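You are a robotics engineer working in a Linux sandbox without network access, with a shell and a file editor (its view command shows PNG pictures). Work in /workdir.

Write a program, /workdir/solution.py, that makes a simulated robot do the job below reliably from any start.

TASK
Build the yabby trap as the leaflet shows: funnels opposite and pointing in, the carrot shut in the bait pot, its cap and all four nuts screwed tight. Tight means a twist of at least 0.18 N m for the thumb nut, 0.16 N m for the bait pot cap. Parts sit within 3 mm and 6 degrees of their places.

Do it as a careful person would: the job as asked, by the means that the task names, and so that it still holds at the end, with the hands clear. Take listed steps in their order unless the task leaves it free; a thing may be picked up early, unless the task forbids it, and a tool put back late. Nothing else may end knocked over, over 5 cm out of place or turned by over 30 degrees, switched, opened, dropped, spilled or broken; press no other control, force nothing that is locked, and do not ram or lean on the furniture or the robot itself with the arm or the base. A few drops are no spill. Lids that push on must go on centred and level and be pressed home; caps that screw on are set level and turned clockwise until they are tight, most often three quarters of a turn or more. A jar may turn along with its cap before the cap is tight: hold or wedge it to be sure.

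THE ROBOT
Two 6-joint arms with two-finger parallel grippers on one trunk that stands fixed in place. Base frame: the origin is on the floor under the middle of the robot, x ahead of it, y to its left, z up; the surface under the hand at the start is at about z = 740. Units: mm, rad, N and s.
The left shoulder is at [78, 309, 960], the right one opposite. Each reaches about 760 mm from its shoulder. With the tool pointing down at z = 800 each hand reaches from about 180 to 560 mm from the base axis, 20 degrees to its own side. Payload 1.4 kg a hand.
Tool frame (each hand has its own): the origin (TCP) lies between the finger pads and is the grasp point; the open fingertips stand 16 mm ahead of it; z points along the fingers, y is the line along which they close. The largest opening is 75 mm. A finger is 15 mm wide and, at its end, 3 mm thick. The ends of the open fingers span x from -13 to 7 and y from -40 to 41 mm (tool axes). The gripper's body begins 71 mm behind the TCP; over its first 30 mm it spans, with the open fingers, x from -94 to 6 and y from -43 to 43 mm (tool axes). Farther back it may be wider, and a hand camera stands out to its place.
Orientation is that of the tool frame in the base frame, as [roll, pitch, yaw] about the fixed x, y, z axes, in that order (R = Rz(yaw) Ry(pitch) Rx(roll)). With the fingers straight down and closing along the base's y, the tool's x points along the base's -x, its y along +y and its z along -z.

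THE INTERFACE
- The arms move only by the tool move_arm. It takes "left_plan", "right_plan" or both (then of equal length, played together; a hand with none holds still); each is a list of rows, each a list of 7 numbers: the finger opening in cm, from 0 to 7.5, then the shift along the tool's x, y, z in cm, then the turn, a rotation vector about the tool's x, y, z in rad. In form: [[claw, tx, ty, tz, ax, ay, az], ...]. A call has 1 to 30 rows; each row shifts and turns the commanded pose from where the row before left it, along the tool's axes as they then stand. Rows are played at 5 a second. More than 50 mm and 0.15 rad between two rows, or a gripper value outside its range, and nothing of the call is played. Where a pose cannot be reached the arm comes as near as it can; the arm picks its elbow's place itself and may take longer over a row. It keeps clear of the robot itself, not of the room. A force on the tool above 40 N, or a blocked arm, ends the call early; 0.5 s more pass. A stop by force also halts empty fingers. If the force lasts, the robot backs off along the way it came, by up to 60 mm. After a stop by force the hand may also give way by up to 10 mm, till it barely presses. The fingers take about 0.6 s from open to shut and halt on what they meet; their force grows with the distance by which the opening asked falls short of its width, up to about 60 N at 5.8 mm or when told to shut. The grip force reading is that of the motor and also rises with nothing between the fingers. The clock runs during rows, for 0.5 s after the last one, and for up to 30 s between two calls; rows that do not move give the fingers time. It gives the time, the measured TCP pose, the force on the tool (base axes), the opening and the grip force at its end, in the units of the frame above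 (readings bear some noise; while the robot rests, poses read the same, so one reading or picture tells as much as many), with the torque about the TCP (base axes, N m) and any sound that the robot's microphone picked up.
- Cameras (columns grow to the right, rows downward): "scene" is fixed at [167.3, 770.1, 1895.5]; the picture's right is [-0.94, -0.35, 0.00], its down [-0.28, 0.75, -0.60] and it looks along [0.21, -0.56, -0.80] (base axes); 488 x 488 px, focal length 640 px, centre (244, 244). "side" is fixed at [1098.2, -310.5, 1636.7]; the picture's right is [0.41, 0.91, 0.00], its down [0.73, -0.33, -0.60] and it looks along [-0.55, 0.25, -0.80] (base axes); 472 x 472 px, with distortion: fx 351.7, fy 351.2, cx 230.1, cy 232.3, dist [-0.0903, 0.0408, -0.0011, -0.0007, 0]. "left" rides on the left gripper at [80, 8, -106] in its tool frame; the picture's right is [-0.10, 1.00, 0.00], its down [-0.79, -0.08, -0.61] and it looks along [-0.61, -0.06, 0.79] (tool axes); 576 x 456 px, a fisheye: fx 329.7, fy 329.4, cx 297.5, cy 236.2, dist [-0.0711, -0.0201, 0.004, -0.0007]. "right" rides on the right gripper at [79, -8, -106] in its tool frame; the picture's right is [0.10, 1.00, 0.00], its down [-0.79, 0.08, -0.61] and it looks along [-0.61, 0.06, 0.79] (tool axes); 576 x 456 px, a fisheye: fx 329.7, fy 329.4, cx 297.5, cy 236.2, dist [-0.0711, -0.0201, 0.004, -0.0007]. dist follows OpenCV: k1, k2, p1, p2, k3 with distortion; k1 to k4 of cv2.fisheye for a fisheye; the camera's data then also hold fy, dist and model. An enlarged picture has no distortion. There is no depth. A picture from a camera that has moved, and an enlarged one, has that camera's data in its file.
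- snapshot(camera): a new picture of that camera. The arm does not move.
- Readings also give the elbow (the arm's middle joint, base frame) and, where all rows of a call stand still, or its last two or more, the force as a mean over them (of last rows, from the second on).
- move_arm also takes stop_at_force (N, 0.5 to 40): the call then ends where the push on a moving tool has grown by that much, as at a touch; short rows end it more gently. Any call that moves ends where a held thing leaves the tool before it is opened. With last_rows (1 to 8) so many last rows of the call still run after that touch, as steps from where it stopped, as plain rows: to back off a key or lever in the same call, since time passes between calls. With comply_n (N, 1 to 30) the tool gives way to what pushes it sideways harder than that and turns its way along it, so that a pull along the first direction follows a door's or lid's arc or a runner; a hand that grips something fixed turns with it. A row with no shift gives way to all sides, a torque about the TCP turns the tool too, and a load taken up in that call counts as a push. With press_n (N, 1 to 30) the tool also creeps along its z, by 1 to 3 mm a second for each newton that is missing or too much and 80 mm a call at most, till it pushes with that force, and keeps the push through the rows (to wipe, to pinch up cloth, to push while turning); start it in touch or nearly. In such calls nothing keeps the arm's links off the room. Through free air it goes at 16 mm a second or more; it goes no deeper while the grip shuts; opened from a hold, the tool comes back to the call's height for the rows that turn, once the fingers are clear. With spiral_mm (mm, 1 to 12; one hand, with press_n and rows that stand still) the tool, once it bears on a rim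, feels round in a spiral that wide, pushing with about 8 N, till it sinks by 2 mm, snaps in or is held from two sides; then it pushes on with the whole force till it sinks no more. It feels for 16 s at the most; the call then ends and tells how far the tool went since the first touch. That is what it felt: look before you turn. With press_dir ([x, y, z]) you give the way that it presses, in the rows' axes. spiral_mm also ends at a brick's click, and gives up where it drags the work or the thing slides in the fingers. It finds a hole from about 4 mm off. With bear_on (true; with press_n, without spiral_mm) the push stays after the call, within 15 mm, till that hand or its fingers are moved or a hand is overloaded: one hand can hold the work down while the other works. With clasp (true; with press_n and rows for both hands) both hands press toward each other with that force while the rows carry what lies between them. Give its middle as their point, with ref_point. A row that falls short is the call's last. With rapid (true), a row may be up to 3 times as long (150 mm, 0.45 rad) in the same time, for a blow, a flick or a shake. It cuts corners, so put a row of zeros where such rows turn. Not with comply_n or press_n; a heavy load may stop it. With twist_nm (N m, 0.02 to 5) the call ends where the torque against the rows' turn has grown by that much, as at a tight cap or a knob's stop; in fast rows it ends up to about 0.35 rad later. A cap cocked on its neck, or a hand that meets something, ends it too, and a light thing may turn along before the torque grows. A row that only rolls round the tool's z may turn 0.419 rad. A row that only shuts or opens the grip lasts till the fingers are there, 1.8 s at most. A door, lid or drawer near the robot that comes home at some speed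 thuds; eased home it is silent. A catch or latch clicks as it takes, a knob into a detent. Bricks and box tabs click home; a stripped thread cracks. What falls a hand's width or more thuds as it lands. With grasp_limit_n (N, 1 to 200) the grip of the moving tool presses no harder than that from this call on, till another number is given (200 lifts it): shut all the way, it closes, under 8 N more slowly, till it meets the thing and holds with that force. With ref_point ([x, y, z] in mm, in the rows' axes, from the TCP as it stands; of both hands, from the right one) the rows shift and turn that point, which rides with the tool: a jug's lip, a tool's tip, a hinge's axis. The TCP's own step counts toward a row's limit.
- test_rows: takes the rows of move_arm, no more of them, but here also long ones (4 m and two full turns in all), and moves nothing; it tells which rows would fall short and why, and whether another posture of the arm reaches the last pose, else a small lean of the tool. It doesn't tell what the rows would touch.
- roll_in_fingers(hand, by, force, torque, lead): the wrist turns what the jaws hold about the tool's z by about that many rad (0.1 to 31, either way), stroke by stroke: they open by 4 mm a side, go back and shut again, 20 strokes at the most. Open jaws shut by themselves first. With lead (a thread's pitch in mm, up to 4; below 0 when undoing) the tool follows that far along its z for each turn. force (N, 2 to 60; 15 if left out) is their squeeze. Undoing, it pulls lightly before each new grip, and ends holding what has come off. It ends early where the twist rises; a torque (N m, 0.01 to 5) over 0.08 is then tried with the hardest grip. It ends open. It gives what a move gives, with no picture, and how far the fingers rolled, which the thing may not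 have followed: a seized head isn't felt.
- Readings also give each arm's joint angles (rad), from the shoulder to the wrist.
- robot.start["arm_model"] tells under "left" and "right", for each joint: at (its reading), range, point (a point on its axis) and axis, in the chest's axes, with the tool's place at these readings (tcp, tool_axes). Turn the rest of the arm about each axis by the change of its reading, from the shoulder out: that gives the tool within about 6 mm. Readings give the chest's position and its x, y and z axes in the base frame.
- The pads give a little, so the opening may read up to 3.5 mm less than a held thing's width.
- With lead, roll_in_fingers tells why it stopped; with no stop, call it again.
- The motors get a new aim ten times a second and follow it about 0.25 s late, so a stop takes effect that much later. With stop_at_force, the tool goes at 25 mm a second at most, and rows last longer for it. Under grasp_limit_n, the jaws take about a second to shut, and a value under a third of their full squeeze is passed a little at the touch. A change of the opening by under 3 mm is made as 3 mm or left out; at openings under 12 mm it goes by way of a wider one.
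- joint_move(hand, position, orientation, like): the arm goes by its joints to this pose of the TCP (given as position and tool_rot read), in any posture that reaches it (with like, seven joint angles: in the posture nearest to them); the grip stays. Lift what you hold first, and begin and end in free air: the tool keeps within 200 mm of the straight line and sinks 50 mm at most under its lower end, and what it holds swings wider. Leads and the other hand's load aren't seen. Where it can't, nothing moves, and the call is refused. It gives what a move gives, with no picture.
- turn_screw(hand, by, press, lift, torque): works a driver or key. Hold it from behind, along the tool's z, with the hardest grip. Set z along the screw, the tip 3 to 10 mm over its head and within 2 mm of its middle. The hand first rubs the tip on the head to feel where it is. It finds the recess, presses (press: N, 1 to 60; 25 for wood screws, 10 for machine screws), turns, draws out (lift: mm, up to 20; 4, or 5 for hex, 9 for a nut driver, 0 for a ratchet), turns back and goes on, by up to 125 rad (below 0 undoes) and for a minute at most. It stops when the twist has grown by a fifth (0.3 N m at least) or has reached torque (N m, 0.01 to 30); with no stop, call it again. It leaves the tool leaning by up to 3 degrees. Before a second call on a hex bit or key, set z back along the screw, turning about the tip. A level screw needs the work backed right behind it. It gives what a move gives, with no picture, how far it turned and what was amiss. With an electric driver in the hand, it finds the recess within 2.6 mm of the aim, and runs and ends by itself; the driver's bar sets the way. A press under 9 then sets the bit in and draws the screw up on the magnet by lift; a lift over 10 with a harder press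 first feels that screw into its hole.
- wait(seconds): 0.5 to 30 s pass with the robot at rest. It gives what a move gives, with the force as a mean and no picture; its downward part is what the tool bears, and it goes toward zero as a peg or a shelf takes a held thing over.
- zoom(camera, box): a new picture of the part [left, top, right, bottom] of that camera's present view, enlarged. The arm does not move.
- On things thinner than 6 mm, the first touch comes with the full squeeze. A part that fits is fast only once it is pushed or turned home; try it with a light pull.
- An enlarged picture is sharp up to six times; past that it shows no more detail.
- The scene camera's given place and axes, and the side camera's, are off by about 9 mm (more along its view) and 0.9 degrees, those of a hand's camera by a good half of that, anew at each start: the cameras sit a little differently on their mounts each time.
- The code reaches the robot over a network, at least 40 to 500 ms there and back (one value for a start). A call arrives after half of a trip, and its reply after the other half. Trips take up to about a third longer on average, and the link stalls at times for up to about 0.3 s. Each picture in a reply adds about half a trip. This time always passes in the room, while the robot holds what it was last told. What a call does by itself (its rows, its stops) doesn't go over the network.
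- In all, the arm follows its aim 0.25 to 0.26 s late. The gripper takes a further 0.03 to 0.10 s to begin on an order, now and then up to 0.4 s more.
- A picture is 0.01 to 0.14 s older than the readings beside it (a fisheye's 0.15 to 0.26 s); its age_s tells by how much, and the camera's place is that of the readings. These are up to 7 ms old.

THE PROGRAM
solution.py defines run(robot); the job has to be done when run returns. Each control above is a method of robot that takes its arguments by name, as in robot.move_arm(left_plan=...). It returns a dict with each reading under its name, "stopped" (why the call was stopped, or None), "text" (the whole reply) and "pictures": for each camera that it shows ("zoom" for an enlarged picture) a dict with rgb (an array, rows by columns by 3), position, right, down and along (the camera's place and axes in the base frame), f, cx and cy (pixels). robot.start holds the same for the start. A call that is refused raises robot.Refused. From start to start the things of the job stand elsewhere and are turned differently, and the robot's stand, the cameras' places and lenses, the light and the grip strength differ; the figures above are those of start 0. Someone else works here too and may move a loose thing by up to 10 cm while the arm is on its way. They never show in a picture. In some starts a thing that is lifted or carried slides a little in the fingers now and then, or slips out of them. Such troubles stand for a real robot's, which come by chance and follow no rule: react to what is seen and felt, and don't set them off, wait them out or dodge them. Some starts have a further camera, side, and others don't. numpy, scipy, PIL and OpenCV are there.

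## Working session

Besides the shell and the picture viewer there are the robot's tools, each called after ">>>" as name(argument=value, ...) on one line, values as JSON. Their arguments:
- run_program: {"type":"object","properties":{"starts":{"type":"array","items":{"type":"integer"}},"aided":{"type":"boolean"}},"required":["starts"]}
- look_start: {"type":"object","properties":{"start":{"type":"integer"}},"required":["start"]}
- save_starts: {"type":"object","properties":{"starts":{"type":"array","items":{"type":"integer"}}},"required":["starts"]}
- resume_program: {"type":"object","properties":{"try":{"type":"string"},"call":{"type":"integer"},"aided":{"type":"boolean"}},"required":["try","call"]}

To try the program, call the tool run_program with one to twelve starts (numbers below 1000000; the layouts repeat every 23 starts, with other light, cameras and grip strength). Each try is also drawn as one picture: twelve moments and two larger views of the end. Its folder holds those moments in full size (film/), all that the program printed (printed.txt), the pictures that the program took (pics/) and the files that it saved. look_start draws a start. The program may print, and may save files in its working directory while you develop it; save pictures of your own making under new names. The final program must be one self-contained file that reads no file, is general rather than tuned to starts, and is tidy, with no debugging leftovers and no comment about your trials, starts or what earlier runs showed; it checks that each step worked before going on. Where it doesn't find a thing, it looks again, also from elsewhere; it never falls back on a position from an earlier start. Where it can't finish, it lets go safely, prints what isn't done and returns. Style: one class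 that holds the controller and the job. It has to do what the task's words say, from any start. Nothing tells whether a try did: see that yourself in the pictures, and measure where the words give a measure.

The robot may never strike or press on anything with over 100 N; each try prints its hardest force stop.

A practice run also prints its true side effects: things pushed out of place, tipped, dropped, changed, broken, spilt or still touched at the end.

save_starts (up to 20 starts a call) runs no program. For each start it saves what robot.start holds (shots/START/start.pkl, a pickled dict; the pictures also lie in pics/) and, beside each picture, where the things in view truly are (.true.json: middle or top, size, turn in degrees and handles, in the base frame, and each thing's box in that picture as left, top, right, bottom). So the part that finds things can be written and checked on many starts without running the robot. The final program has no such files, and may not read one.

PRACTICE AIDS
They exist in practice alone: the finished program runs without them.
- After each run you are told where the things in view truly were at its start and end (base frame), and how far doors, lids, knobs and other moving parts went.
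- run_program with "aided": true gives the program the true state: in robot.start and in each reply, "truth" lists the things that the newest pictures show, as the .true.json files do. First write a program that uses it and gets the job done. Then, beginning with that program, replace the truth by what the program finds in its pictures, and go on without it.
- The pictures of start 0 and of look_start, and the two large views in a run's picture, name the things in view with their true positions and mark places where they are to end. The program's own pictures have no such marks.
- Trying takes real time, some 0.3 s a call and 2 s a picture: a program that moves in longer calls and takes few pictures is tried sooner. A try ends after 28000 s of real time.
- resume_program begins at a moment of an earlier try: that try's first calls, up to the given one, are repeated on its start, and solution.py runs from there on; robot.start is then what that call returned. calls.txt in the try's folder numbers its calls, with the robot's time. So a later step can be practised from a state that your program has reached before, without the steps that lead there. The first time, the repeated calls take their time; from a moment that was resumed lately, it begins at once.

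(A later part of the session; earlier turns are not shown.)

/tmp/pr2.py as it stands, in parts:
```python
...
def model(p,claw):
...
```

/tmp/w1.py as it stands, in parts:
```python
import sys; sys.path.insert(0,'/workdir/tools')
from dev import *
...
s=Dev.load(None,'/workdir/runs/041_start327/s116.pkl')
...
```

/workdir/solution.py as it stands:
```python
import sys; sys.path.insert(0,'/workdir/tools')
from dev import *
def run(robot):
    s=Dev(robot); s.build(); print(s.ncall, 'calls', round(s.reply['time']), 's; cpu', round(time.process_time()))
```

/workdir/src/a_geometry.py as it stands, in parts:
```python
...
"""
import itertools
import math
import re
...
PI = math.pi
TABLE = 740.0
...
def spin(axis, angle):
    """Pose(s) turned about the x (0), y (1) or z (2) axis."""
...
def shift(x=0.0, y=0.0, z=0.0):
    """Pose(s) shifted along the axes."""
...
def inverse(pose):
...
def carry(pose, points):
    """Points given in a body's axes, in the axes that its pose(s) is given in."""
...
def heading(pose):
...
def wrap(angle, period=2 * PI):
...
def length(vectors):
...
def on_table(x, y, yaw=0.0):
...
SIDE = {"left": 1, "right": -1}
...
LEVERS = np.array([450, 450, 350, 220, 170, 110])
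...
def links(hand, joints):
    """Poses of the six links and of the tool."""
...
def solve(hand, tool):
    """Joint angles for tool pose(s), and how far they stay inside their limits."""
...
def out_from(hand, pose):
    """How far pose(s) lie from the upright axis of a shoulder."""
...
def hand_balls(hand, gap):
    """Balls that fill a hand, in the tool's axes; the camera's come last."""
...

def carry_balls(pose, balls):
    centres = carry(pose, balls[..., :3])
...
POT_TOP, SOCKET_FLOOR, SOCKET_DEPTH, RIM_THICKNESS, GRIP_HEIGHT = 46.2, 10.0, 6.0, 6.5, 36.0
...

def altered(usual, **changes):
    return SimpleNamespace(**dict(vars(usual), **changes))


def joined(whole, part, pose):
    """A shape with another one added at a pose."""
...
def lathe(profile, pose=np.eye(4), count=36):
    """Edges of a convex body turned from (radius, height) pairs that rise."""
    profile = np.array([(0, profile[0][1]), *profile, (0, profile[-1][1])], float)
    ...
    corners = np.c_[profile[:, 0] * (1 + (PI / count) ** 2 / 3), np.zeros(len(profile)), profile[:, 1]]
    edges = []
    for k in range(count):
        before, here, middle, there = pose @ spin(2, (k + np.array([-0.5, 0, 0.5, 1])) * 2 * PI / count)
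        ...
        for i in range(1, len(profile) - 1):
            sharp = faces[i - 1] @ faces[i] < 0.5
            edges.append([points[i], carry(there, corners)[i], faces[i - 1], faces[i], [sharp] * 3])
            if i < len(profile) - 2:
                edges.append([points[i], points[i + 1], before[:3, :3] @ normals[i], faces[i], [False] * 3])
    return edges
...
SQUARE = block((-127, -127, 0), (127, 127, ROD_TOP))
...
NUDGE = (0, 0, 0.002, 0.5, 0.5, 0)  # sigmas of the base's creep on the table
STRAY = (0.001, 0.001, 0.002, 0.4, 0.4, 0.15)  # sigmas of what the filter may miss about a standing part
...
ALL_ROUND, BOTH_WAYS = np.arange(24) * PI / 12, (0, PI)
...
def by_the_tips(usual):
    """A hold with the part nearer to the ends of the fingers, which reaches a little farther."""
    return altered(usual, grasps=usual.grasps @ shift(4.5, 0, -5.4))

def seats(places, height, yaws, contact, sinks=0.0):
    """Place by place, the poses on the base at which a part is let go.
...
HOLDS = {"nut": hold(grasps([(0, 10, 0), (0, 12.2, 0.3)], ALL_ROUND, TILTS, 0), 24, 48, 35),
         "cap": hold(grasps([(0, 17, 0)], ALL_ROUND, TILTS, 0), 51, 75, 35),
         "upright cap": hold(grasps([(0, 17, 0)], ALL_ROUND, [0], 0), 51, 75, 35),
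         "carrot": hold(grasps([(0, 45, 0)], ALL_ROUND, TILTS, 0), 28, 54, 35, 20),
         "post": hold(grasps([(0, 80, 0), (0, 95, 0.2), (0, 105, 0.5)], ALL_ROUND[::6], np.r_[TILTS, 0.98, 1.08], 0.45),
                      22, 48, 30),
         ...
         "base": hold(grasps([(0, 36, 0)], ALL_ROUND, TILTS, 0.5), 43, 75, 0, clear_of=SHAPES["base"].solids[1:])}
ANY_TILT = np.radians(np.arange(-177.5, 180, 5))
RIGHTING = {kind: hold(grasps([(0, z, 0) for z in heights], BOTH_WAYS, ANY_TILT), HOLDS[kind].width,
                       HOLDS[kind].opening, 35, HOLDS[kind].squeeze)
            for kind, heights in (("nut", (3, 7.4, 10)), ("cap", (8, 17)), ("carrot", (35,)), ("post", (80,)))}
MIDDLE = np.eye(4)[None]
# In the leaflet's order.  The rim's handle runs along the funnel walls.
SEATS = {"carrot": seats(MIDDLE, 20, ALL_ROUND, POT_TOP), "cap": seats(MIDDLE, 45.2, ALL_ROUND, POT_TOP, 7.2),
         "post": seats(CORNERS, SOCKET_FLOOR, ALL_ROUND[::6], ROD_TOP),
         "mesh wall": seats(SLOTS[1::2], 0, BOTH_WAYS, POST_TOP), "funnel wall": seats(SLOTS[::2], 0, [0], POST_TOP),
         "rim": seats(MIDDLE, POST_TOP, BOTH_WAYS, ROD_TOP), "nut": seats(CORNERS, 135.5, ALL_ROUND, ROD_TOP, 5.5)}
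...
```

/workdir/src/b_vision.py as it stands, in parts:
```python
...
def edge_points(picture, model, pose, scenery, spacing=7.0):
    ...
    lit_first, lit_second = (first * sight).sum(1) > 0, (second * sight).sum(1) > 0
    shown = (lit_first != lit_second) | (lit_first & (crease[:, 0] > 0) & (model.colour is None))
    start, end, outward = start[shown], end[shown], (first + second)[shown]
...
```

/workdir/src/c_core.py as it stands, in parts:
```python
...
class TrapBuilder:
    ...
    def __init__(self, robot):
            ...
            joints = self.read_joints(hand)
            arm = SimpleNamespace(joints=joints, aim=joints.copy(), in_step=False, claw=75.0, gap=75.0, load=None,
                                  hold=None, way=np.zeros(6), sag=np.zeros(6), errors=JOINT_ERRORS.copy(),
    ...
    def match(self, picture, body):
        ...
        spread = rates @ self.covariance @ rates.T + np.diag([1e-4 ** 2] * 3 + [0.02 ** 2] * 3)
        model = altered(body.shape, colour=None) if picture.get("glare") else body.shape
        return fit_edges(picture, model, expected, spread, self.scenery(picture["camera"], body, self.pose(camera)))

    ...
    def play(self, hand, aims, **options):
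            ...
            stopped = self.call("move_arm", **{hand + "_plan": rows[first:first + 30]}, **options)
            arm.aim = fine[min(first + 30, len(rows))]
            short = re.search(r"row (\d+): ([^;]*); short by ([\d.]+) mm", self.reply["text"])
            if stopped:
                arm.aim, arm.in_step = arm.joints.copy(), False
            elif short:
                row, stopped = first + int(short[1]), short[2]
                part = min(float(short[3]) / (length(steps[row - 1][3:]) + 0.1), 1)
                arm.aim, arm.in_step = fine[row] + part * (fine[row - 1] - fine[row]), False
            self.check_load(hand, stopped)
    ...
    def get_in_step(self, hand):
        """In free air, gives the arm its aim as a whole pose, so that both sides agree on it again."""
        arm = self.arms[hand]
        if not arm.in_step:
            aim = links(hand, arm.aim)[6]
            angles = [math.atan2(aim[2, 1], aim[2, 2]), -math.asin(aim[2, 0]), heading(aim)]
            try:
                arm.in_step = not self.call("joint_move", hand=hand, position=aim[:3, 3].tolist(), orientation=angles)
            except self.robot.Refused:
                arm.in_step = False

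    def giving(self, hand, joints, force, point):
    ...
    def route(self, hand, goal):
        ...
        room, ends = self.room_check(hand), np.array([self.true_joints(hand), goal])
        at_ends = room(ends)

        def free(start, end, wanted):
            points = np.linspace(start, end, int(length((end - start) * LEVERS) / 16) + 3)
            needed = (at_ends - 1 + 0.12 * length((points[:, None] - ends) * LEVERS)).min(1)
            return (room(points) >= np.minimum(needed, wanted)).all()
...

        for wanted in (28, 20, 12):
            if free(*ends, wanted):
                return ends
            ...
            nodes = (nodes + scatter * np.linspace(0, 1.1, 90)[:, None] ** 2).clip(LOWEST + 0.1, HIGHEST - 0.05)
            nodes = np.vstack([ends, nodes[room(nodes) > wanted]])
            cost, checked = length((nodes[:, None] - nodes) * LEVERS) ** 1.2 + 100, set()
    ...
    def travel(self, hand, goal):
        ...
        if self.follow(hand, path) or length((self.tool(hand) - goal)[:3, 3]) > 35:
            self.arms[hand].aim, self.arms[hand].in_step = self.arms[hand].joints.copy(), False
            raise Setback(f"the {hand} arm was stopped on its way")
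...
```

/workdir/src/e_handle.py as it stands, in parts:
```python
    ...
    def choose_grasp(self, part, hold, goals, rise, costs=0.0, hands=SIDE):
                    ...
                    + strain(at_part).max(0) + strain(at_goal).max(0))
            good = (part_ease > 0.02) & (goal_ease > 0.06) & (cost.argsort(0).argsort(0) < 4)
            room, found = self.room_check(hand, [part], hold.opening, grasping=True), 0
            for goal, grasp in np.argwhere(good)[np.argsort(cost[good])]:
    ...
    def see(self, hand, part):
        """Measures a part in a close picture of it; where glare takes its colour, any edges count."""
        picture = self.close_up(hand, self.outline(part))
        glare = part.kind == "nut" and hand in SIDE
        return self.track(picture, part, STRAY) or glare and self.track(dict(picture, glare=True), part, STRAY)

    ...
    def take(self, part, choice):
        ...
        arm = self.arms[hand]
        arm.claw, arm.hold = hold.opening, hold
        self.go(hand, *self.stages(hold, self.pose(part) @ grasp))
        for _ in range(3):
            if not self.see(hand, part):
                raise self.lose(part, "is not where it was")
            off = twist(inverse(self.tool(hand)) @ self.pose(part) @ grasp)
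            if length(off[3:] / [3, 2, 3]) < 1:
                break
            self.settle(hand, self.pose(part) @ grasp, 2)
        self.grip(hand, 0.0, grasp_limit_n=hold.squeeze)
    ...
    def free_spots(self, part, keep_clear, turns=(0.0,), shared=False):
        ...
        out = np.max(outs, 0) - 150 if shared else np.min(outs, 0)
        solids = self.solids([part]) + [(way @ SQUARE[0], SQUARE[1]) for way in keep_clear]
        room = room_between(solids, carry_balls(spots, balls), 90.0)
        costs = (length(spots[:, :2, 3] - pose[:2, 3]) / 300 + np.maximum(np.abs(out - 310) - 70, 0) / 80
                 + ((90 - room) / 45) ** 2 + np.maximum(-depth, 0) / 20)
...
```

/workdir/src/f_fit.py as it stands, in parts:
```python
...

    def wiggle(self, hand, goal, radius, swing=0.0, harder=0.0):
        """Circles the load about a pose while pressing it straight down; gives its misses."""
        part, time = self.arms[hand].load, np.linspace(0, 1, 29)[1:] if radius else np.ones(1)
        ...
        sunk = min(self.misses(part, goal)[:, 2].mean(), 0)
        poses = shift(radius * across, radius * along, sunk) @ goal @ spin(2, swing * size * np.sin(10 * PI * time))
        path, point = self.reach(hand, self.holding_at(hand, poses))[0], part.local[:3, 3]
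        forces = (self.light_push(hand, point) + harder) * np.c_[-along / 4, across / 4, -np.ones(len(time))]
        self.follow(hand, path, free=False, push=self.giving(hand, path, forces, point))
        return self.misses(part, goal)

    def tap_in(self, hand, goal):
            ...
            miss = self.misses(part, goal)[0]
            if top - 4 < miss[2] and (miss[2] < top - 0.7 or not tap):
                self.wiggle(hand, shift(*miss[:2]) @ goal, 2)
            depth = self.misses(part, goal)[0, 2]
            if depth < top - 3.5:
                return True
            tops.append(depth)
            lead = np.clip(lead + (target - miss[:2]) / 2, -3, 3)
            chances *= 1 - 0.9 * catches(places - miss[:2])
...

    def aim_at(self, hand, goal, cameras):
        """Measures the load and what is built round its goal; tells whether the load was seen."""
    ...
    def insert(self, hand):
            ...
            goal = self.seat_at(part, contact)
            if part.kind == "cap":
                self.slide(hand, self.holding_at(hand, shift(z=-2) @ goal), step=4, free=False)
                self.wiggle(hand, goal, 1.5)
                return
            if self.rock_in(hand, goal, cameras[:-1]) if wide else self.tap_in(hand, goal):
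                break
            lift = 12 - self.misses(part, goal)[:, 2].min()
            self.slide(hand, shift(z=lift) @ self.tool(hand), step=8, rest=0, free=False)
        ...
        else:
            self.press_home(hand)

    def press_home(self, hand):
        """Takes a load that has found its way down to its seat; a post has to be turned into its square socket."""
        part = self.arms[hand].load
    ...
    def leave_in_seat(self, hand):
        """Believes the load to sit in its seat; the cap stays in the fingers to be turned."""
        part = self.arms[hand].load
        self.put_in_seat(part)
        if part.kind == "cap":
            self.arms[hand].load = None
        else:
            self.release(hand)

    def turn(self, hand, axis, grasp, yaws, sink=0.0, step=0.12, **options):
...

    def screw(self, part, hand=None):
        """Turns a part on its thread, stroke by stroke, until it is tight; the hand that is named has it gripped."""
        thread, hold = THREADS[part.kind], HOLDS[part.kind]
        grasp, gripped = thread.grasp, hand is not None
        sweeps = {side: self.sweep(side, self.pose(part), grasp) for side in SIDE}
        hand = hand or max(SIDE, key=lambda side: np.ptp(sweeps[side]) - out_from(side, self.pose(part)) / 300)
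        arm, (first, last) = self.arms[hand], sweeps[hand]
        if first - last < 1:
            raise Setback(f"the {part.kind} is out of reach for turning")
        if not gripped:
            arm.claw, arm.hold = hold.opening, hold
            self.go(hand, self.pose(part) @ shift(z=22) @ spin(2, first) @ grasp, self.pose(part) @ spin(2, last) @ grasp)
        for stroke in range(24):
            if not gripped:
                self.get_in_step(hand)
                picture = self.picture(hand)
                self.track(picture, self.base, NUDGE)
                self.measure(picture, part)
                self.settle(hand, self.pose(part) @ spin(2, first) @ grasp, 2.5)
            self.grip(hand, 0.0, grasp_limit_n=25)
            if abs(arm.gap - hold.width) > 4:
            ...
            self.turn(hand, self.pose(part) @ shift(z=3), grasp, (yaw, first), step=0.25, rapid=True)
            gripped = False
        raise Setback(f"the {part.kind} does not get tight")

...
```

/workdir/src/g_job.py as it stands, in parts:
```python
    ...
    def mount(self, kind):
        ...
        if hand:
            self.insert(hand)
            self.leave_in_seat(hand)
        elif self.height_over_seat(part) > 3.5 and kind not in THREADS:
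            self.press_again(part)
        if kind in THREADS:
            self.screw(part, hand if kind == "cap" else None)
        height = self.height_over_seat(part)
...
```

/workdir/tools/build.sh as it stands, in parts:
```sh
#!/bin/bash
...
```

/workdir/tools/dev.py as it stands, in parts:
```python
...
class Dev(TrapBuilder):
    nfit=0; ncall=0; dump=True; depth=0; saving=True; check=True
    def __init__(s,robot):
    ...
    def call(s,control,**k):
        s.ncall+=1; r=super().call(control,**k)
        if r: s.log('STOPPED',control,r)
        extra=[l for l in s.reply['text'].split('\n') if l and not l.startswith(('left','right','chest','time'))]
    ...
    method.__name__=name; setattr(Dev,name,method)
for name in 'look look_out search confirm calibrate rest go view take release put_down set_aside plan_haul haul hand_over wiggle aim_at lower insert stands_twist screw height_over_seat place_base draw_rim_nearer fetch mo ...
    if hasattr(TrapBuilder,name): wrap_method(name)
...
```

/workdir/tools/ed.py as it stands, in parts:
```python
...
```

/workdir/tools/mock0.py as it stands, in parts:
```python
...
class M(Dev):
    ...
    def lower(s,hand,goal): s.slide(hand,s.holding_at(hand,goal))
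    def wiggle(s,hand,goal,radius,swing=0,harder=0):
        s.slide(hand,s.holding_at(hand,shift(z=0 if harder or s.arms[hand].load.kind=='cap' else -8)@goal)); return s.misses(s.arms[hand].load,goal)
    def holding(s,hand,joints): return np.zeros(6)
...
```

View /workdir/v/z.png

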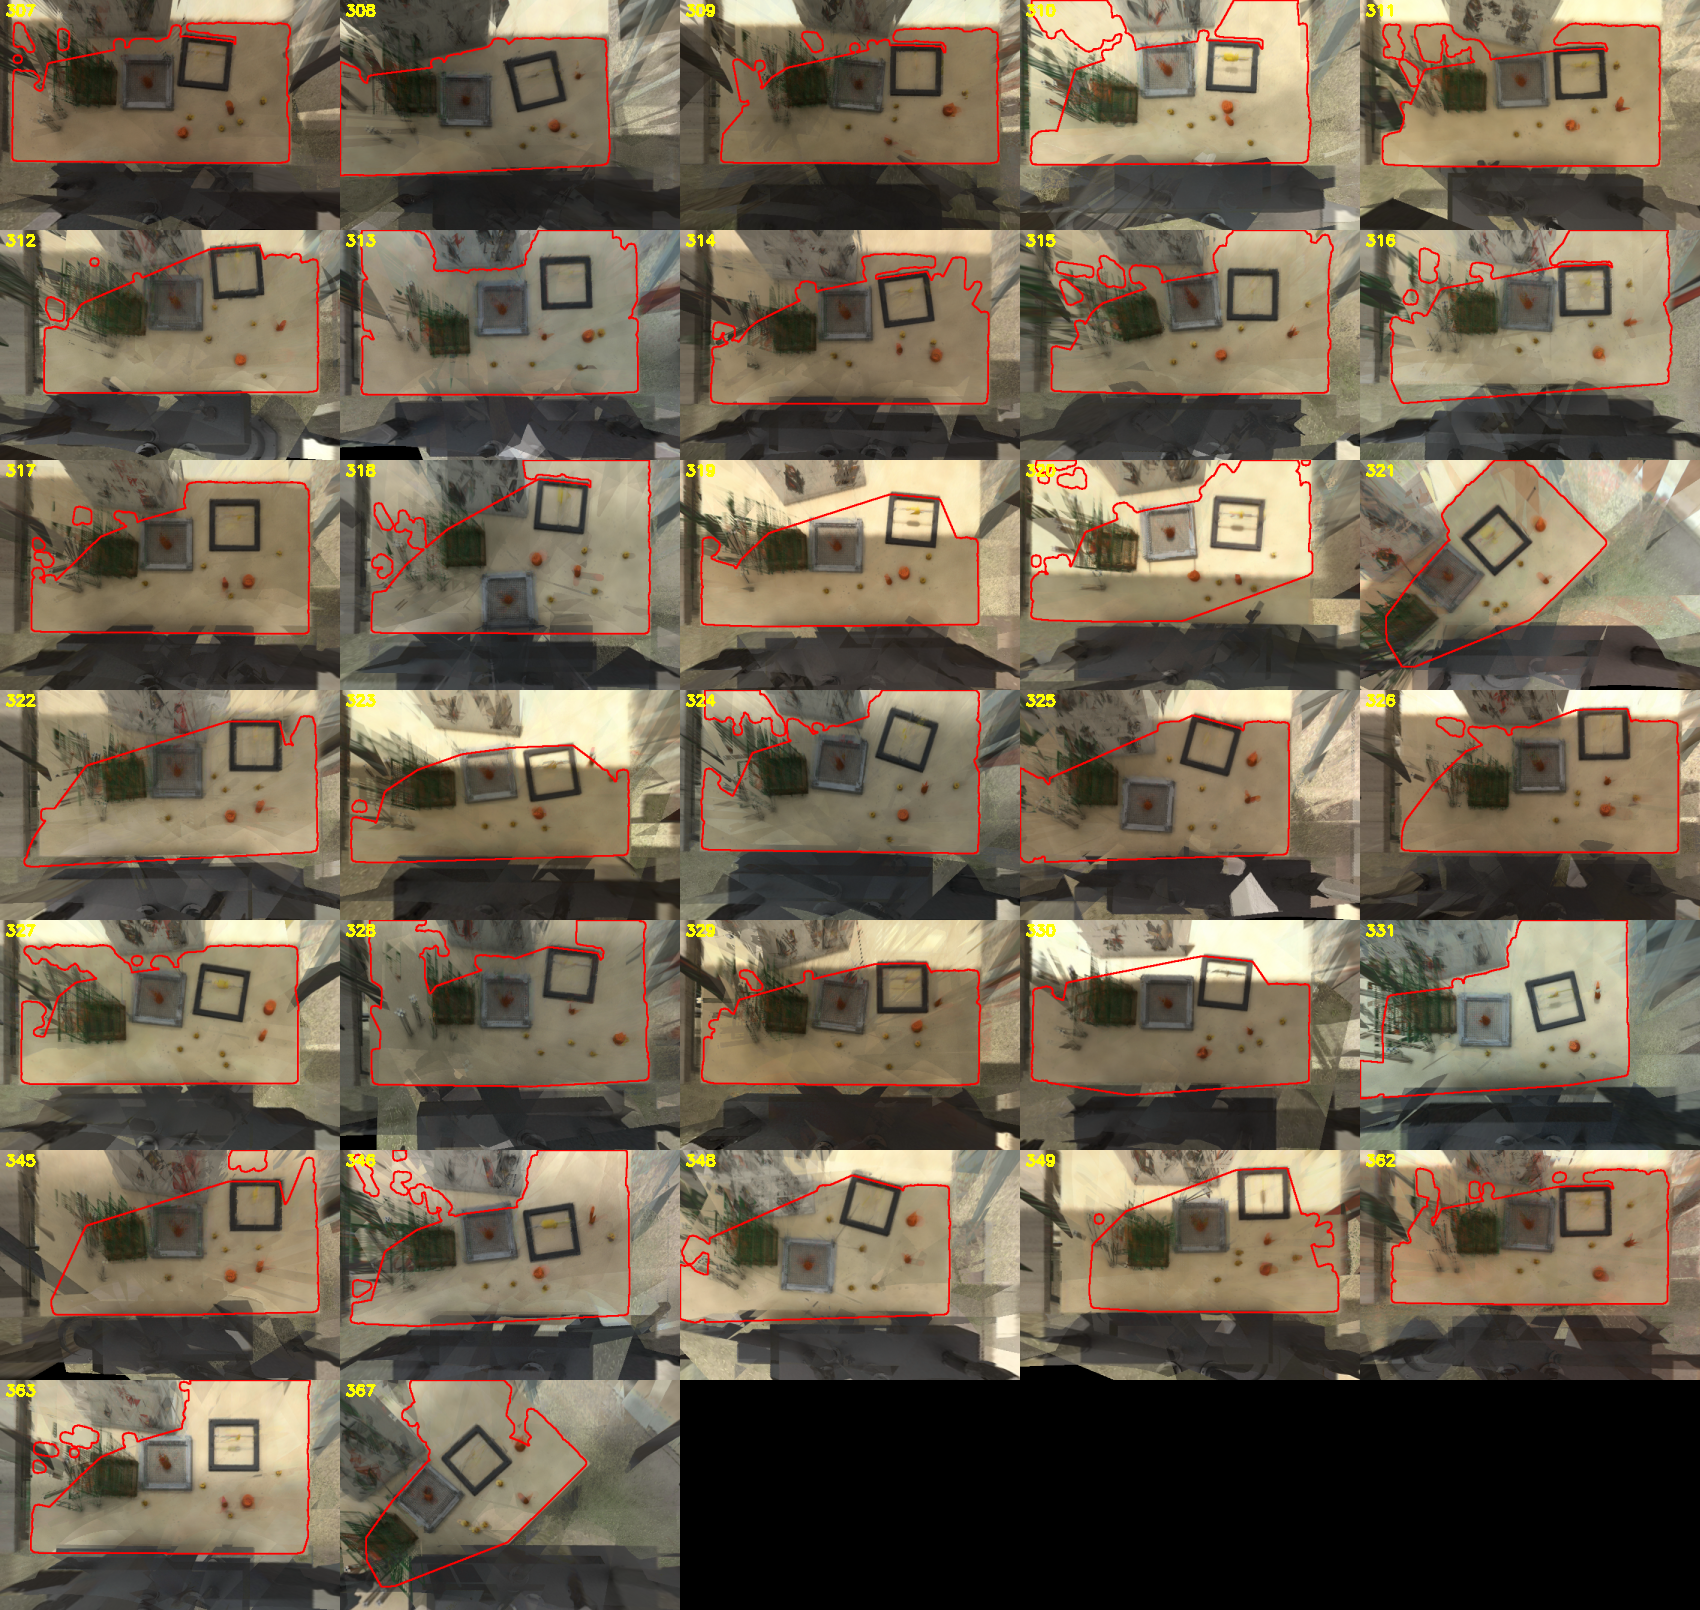

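```bash
cd /workdir; cat > /tmp/e2.py <<'E'
import sys; sys.path.insert(0,'/workdir/tools')
from ed import edit
edit('b_vision.py',
'''(lit_first & (crease[:, 0] > 0) & (model.colour is None))''','''(lit_first & (crease[:, 0] > 0))''')
edit('a_geometry.py',
'''    """Edges of a convex body turned from (radius, height) pairs that rise."""''',
'''    """Outline edges of a convex body turned from (radius, height) pairs that rise."""''',
'''    edges = []
    for k in range(count):''','''    edges, none = [], np.zeros(3)
    for k in range(count):''',
'''            sharp = faces[i - 1] @ faces[i] < 0.5
            edges.append([points[i], carry(there, corners)[i], faces[i - 1], faces[i], [sharp] * 3])
''','''            edges.append([points[i], carry(there, corners)[i], faces[i - 1], faces[i], none])
''','faces[i], [False] * 3])','faces[i], none])',
'''def altered(usual, **changes):
    return SimpleNamespace(**dict(vars(usual), **changes))


''','',
'''    return altered(usual, grasps=usual.grasps @ shift(4.5, 0, -5.4))''',
'''    return SimpleNamespace(**dict(vars(usual), grasps=usual.grasps @ shift(4.5, 0, -5.4)))''',
'''"cap": seats(MIDDLE, 45.2, ALL_ROUND, POT_TOP, 7.2)''','''"cap": seats(MIDDLE, 43, ALL_ROUND, POT_TOP, 5)''')
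edit('c_core.py',
'''        model = altered(body.shape, colour=None) if picture.get("glare") else body.shape
        return fit_edges(picture, model, expected''','''        return fit_edges(picture, body.shape, expected''',
'aim=joints.copy(), in_step=False, claw','aim=joints.copy(), drift=np.inf, claw',
'''            arm.aim = fine[min(first + 30, len(rows))]
''','''            arm.aim, arm.drift = fine[min(first + 30, len(rows))], arm.drift + min(len(rows) - first, 30)
''',
'''                arm.aim, arm.in_step = arm.joints.copy(), False
            elif''','''                arm.aim, arm.drift = arm.joints.copy(), np.inf
            elif''',
'''arm.aim, arm.in_step = fine[row] + part * (fine[row - 1] - fine[row]), False''','''arm.aim, arm.drift = fine[row] + part * (fine[row - 1] - fine[row]), np.inf''',
'''        """In free air, gives the arm its aim as a whole pose, so that both sides agree on it again."""
        arm = self.arms[hand]
        if not arm.in_step:
            aim = links(hand, arm.aim)[6]
            angles = [math.atan2(aim[2, 1], aim[2, 2]), -math.asin(aim[2, 0]), heading(aim)]
            try:
                arm.in_step = not self.call("joint_move", hand=hand, position=aim[:3, 3].tolist(), orientation=angles)
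            except self.robot.Refused:
                arm.in_step = False
''','''        """After a stop or many rows, gives the arm its aim as a whole pose, so that both sides agree on it again."""
        arm = self.arms[hand]
        if arm.drift > 500:
            aim = links(hand, arm.aim)[6]
            angles = [math.atan2(aim[2, 1], aim[2, 2]), -math.asin(aim[2, 0]), heading(aim)]
            with contextlib.suppress(self.robot.Refused):
                if not self.call("joint_move", hand=hand, position=aim[:3, 3].tolist(), orientation=angles,
                                 like=self.reply[hand + "_joint angles"]):
                    arm.drift = 0
''',
'''self.arms[hand].aim, self.arms[hand].in_step = self.arms[hand].joints.copy(), False''','''self.arms[hand].aim, self.arms[hand].drift = self.arms[hand].joints.copy(), np.inf''',
'''        at_ends = room(ends)
''','''        at_ends = room(ends)
        if at_ends[1] < -8:
            return None
''',
'''needed = (at_ends - 1 + 0.12 * length((points[:, None] - ends) * LEVERS)).min(1)''','''needed = (at_ends - 1 + wanted ** 2 / 6000 * length((points[:, None] - ends) * LEVERS)).min(1)''',
'''        for wanted in (28, 20, 12):
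''','''        for wanted in (28, 20, 12, 7):
''',
'''            nodes = np.vstack([ends, nodes[room(nodes) > wanted]])''','''            over_ends, margin = solve(hand, shift(z=[[60], [100]]) @ links(hand, ends)[6])
            nodes = np.vstack([nodes, over_ends[margin > 0.05]])
            nodes = np.vstack([ends, nodes[room(nodes) > wanted]])''')
edit('a_geometry.py','import itertools\n','import contextlib\nimport itertools\n')
edit('e_handle.py',
'''        """Measures a part in a close picture of it; where glare takes its colour, any edges count."""
        picture = self.close_up(hand, self.outline(part))
        glare = part.kind == "nut" and hand in SIDE
        return self.track(picture, part, STRAY) or glare and self.track(dict(picture, glare=True), part, STRAY)''',
'''        """Measures a part in a close picture of it; from low down, glare takes the colour off a nut's top."""
        picture = self.close_up(hand, self.outline(part))
        return self.track(picture, part, STRAY) or part.kind == "nut" and hand in SIDE and self.measure(picture, part, 0.3)''',
'''        solids = self.solids([part]) + [(way @ SQUARE[0], SQUARE[1]) for way in keep_clear]
''','''        solids = self.solids([part]) + [(way @ SQUARE[0], SQUARE[1]) for way in keep_clear]
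        solids.append((keep_clear[-1] @ SQUARE[0], SQUARE[1] + least_room - 20))
''',
'''            good = (part_ease > 0.02) & (goal_ease > 0.06) & (cost.argsort(0).argsort(0) < 4)
''','''            good = (part_ease > 0.02) & (goal_ease > 0.06) & above_table(hand, hold.opening, placing[0])
            good &= above_table(hand, hold.opening, taking[2]) & (np.where(good, cost, np.inf).argsort(0).argsort(0) < 4)
''')
edit('a_geometry.py','''def carry_balls(pose, balls):''','''def above_table(hand, gap, tools):
    """At which tool poses a hand stays off the table."""
    balls = hand_balls(hand, gap)
    return (tools[..., 2, :3] @ balls[:, :3].T - balls[:, 3]).min(-1) + tools[..., 2, 3] > TABLE + 1.5


def carry_balls(pose, balls):''')
edit('f_fit.py',
'''    def wiggle(self, hand, goal, radius, swing=0.0, harder=0.0):
        """Circles the load about a pose while pressing it straight down; gives its misses."""''',
'''    def wiggle(self, hand, goal, radius, swing=0.0, harder=0.0, turn=0.0, **options):
        """Circles, swings or turns the load about a pose while pressing it straight down; gives its misses."""''',
'''        poses = shift(radius * across, radius * along, sunk) @ goal @ spin(2, swing * size * np.sin(10 * PI * time))
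''','''        yaws = swing * size * np.sin(10 * PI * time) + turn * time
        poses = shift(radius * across, radius * along, sunk) @ goal @ spin(2, yaws)
''',
'''        self.follow(hand, path, free=False, push=self.giving(hand, path, forces, point))
        return self.misses(part, goal)
''','''        self.follow(hand, path, free=False, push=self.giving(hand, path, forces, point), **options)
        return self.misses(part, goal)
''',
'''            if top - 4 < miss[2] and (miss[2] < top - 0.7 or not tap):
                self.wiggle(hand, shift(*miss[:2]) @ goal, 2)
            depth = self.misses(part, goal)[0, 2]
            if depth < top - 3.5:
                return True
            tops.append(depth)
''','''            if top - 4 < miss[2] and (miss[2] < top - 0.7 or not tap):
                self.wiggle(hand, shift(*miss[:2]) @ goal, 2)
            *aside, depth = self.misses(part, goal)[0]
            if depth < top - 3.5:
                return length(aside) < 6
            tops.append(depth)
''',
'''    def aim_at(self, hand, goal, cameras):''','''    def thread_on(self, hand, goal):
        """Gives the cap its first turn; tells whether it then stands a light pull, and else turns it back."""
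        part = self.arms[hand].load
        turn, point = np.diff(self.sweep(hand, goal, THREADS["cap"].grasp))[0], part.local[:3, 3]
        self.slide(hand, self.holding_at(hand, shift(z=-2) @ goal), step=4, free=False)
        self.wiggle(hand, goal, 1.5)
        self.grip(hand, 0.0, grasp_limit_n=25)
        self.wiggle(hand, goal, 1.0, turn=turn, twist_nm=0.25)
        path = [self.reach(hand, shift(z=1) @ self.tool(hand))[0]] * 2
        self.follow(hand, path, free=False, push=self.giving(hand, path, (0, 0, self.light_push(hand, point)), point))
        if self.misses(part, goal)[0, 2] < 2:
            return True
        yaw = turn / 2 + wrap(heading(inverse(goal) @ self.pose(part)) - turn / 2)
        self.turn(hand, shift(z=8) @ goal, inverse(part.local), (yaw, 0))
        return False

    def aim_at(self, hand, goal, cameras):''',
'''            if part.kind == "cap":
                self.slide(hand, self.holding_at(hand, shift(z=-2) @ goal), step=4, free=False)
                self.wiggle(hand, goal, 1.5)
                return
            if self.rock_in(hand, goal, cameras[:-1]) if wide else self.tap_in(hand, goal):
                break
''','''            feel_in = self.thread_on if part.kind == "cap" else self.tap_in
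            if self.rock_in(hand, goal, cameras[:-1]) if wide else feel_in(hand, goal):
                break
''',
'''        else:
            self.press_home(hand)

    def press_home''','''        elif part.kind != "cap":
            self.press_home(hand)
        self.leave_in_seat(hand)

    def press_home''',
'''        """Believes the load to sit in its seat; the cap stays in the fingers to be turned."""
        part = self.arms[hand].load
        self.put_in_seat(part)
        if part.kind == "cap":
            self.arms[hand].load = None
        else:
            self.release(hand)
''','''        self.put_in_seat(self.arms[hand].load)
        self.release(hand)
''',
'''    def screw(self, part, hand=None):
        """Turns a part on its thread, stroke by stroke, until it is tight; the hand that is named has it gripped."""
        thread, hold = THREADS[part.kind], HOLDS[part.kind]
        grasp, gripped = thread.grasp, hand is not None
        sweeps = {side: self.sweep(side, self.pose(part), grasp) for side in SIDE}
        hand = hand or max(SIDE, key=lambda side: np.ptp(sweeps[side]) - out_from(side, self.pose(part)) / 300)
''','''    def screw(self, part):
        """Turns a part on its thread, stroke by stroke, until it is tight."""
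        thread, hold, grasp = THREADS[part.kind], HOLDS[part.kind], THREADS[part.kind].grasp
        sweeps = {side: self.sweep(side, self.pose(part), grasp) for side in SIDE}
        hand = max(SIDE, key=lambda side: np.ptp(sweeps[side]) - out_from(side, self.pose(part)) / 300
                   - length((self.tool(side) - self.pose(part))[:3, 3]) / 500)
''',
'''        if not gripped:
            arm.claw, arm.hold = hold.opening, hold
            self.go(hand, self.pose(part) @ shift(z=22) @ spin(2, first) @ grasp, self.pose(part) @ spin(2, last) @ grasp)
        for stroke in range(24):
            if not gripped:
                self.get_in_step(hand)
                picture = self.picture(hand)
                self.track(picture, self.base, NUDGE)
                self.measure(picture, part)
                self.settle(hand, self.pose(part) @ spin(2, first) @ grasp, 2.5)
''','''        arm.claw, arm.hold = hold.opening, hold
        self.go(hand, self.pose(part) @ shift(z=22) @ spin(2, first) @ grasp, self.pose(part) @ spin(2, last) @ grasp)
        for stroke in range(24):
            self.get_in_step(hand)
            picture = self.picture(hand)
            self.track(picture, self.base, NUDGE)
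            self.measure(picture, part)
            self.settle(hand, self.pose(part) @ spin(2, first) @ grasp, 2.5)
''',
'''            gripped = False
''','')
edit('g_job.py',
'''            self.insert(hand)
            self.leave_in_seat(hand)
''','''            self.insert(hand)
''',
'''self.screw(part, hand if kind == "cap" else None)''','self.screw(part)')
edit('/workdir/tools/mock0.py',
'''    def wiggle(s,hand,goal,radius,swing=0,harder=0):
''','''    def wiggle(s,hand,goal,radius,swing=0,harder=0,turn=0,**k):
        if turn: s.turn(hand,goal,inverse(s.arms[hand].load.local),(0,turn)); return
''')
edit('/workdir/tools/dev.py',' tap_in rock_in ',' tap_in thread_on rock_in ')
E
python3 /tmp/e2.py; tools/build.sh; python3 - <<'E'
import pickle
d=pickle.load(open('/workdir/shots/0/start.pkl','rb')); print([k for k in d if 'joint' in k], type(d['left_joint angles']) if 'left_joint angles' in d else None)
E
python3 /tmp/w1.py | tail -6; python3 /tmp/t9.py
```

```text
['left_joint angles', 'right_joint angles'] <class 'list'>
base True 6.536056406009653; rack True 45.0; leaflet True 45.0; rim True 45.0; cap True 45.0; carrot True 45.0; nut True 45.0; nut True 45.0; nut True 45.0; nut True 45.0; post True 45.0; post True 45.0; post True 45.0; post True 45.0; mesh wall True 45.0; mesh wall True 45.0; funnel wall True 45.0; funnel wall True 45.0; [True, True, True]
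10 6.535110291528426 0.6819202699395466
20 6.5341641770471455 0.6976403380232017
40 8.07353278206358 0.7338065718877282
60 22.54553273020496 0.775990936708161
80 41.06832644645596 0.8238774999714558
0 nut 1.6 0 0 0 0 0 | X X X X X | X X 0 0 X | 0.3 s
0 nut 3.1 X | X | X | 2.9 s
0 cap 1.6 0 0 0 0 0 | X 0 0 X 0 | X X 0 0 X | 0.2 s
0 cap 3.1 90 | X | 90 | 2.3 s
0 carrot 1.6 0 0 0 X 0 | X X X X X | X X 0 0 X | 0.1 s
0 post 1.6 0 0 0 0 0 | X X 0 0 X | X X X 0 X | 0.0 s
5 nut 1.6 0 0 0 0 0 | 0 X 0 0 0 | X X 0 0 X | 0.6 s
5 nut 3.1 X | X | X | 5.2 s
5 cap 1.6 0 0 0 0 0 | 0 X 0 0 0 | X X 0 0 X | 0.3 s
5 cap 3.1 90 | 90 | 90 | 3.5 s
5 carrot 1.6 0 0 0 X 0 | X X 0 0 0 | X X 0 0 X | 0.1 s
  limit -0.15 ['put_down', 'leave_on_table', 'release', 'slide']
5 post 1.6 0 0 0 0 0 | X X 0 0 0 | X X 0 0 X | 0.0 s
```

```bash
cd /workdir; cat > /tmp/e3.py <<'E'
import sys; sys.path.insert(0,'/workdir/tools')
from ed import edit
edit('a_geometry.py','ANY_TILT = np.radians(np.arange(-177.5, 180, 5))','ANY_TILT = np.radians(np.arange(-180, 180, 2.5))',
'("nut", (3, 7.4, 10))','("nut", (0.2, 7.4, 12.2))')
edit('/workdir/tools/dev.py',
'''        s.ncall+=1; r=super().call(control,**k)
''','''        s.ncall+=1; key=[n for n in k if n.endswith('_plan') and s.arms[n[:-5]].load is not None]
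        if s.drop_in is not None and key and len(k[key[0]])>s.drop_in:
            h=key[0][:-5]; rows=(k[key[0]]+[[0]*7]*3)[:s.drop_in+3]
            rows=[[min(7.5,s.arms[h].gap/10+1.2) if i>=s.drop_in else row[0],*row[1:]] for i,row in enumerate(rows)]
            super().call(control,**{key[0]:rows+[[rows[-1][0]]+[0]*6]*2}); s.ncall+=1
            super().call(control,**{key[0]:[[0]*7]*2}); s.drop_in=None; r='INJECTED the held thing left the tool'
        else:
            if s.drop_in is not None and key: s.drop_in-=len(k[key[0]])
            r=super().call(control,**k)
''','''    nfit=0; ncall=0;''','''    drop_in=None; nfit=0; ncall=0;''')
E
python3 /tmp/e3.py; tools/build.sh; python3 /tmp/t9.py | grep 3.1; cat > tools/drops.py <<'E'
import sys; sys.path.insert(0,'/workdir/tools')
from dev import *
def run(robot):
    s=Dev(robot); s.persist(s.survey); rnd=np.random.default_rng(int(s.pose(s.base)[0,3]*1000)); site=on_table(325,0); lost=[]; shots=[]
    order=[]
    for kind,n in (('nut',2),('cap',1),('carrot',1),('post',2),('mesh wall',1),('funnel wall',1)):
        ps=[p for p in s.parts if p.kind==kind]; order+=[ps[i] for i in rnd.permutation(len(ps))[:n]]
    for p in order:
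        seat=SEATS[p.kind]; goals=(site@seat.places).reshape(-1,4,4); known=s.base.known
        if 'wall' in p.kind: goals=np.vstack([goals,goals@spin(2,PI)])
        c=s.choose_grasp(p,HOLDS[p.kind],shift(z=170)@goals[::max(1,len(goals)//16)],10) or s.choose_grasp(p,HOLDS[p.kind],s.pose(p)[None],10)
        if c is None: continue
        try:
            s.take(p,c); s.drop_in=rows=int(rnd.integers(3,13)); start=s.pose(p)
            s.slide(c.hand,shift(z=c.hold.lift)@s.tool(c.hand))
            s.go(c.hand,s.holding_at(c.hand,c.goal)); s.grip(c.hand,0.0,rows=14)
        except Setback as e:
            s.log('DROP',p.kind,e); s.drop_in=None
            if s.arms[c.hand].load is not None: continue
            lost.append((p.kind,p.local[:3,3].tolist(),rows,s.tool(c.hand)[2,3]))
            s.grip(c.hand,c.hold.opening,grasp_limit_n=200); s.slide(c.hand,shift(z=60)@s.tool(c.hand)); p.known=True; p.local=shift(x=2000)@p.local
    for kind,hint,*_ in lost:
        h=min(SIDE,key=lambda h:out_from(h,shift(*hint))); s.arms[h].claw=75.
        for d in ((270,420),(170,260)):
            try:
                for t in s.viewpoints(h,np.array(hint),d)[0][:30]:
                    if t[2,3]>900 and s.travel(h,t):
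                        pic=s.picture(h); s.measure(pic,s.base,.55); shots.append((kind,hint,{k:v for k,v in pic.items() if k!='features'},s.pose(s.cameras[h]))); break
            except Setback: pass
    for h in SIDE: s.rest(h)
    for c in set(s.cameras)-set(SIDE):
        pic=s.picture(c); shots.append((None,None,pic,s.pose(s.cameras[c])))
    pickle.dump(dict(lost=lost,shots=shots),open('drops.pkl','wb')); s.save('end')
    for l in lost: print(l[0],np.round(l[1][:2]),l[2],round(l[3]))
E
cp tools/drops.py solution.py
```

```text
0 nut 3.1 90 | X | 90 | 6.2 s
0 cap 3.1 90 | X | 90 | 4.3 s
5 nut 3.1 90 | 90 | 90 | 14.3 s
5 cap 3.1 90 | 90 | 90 | 8.6 s
```

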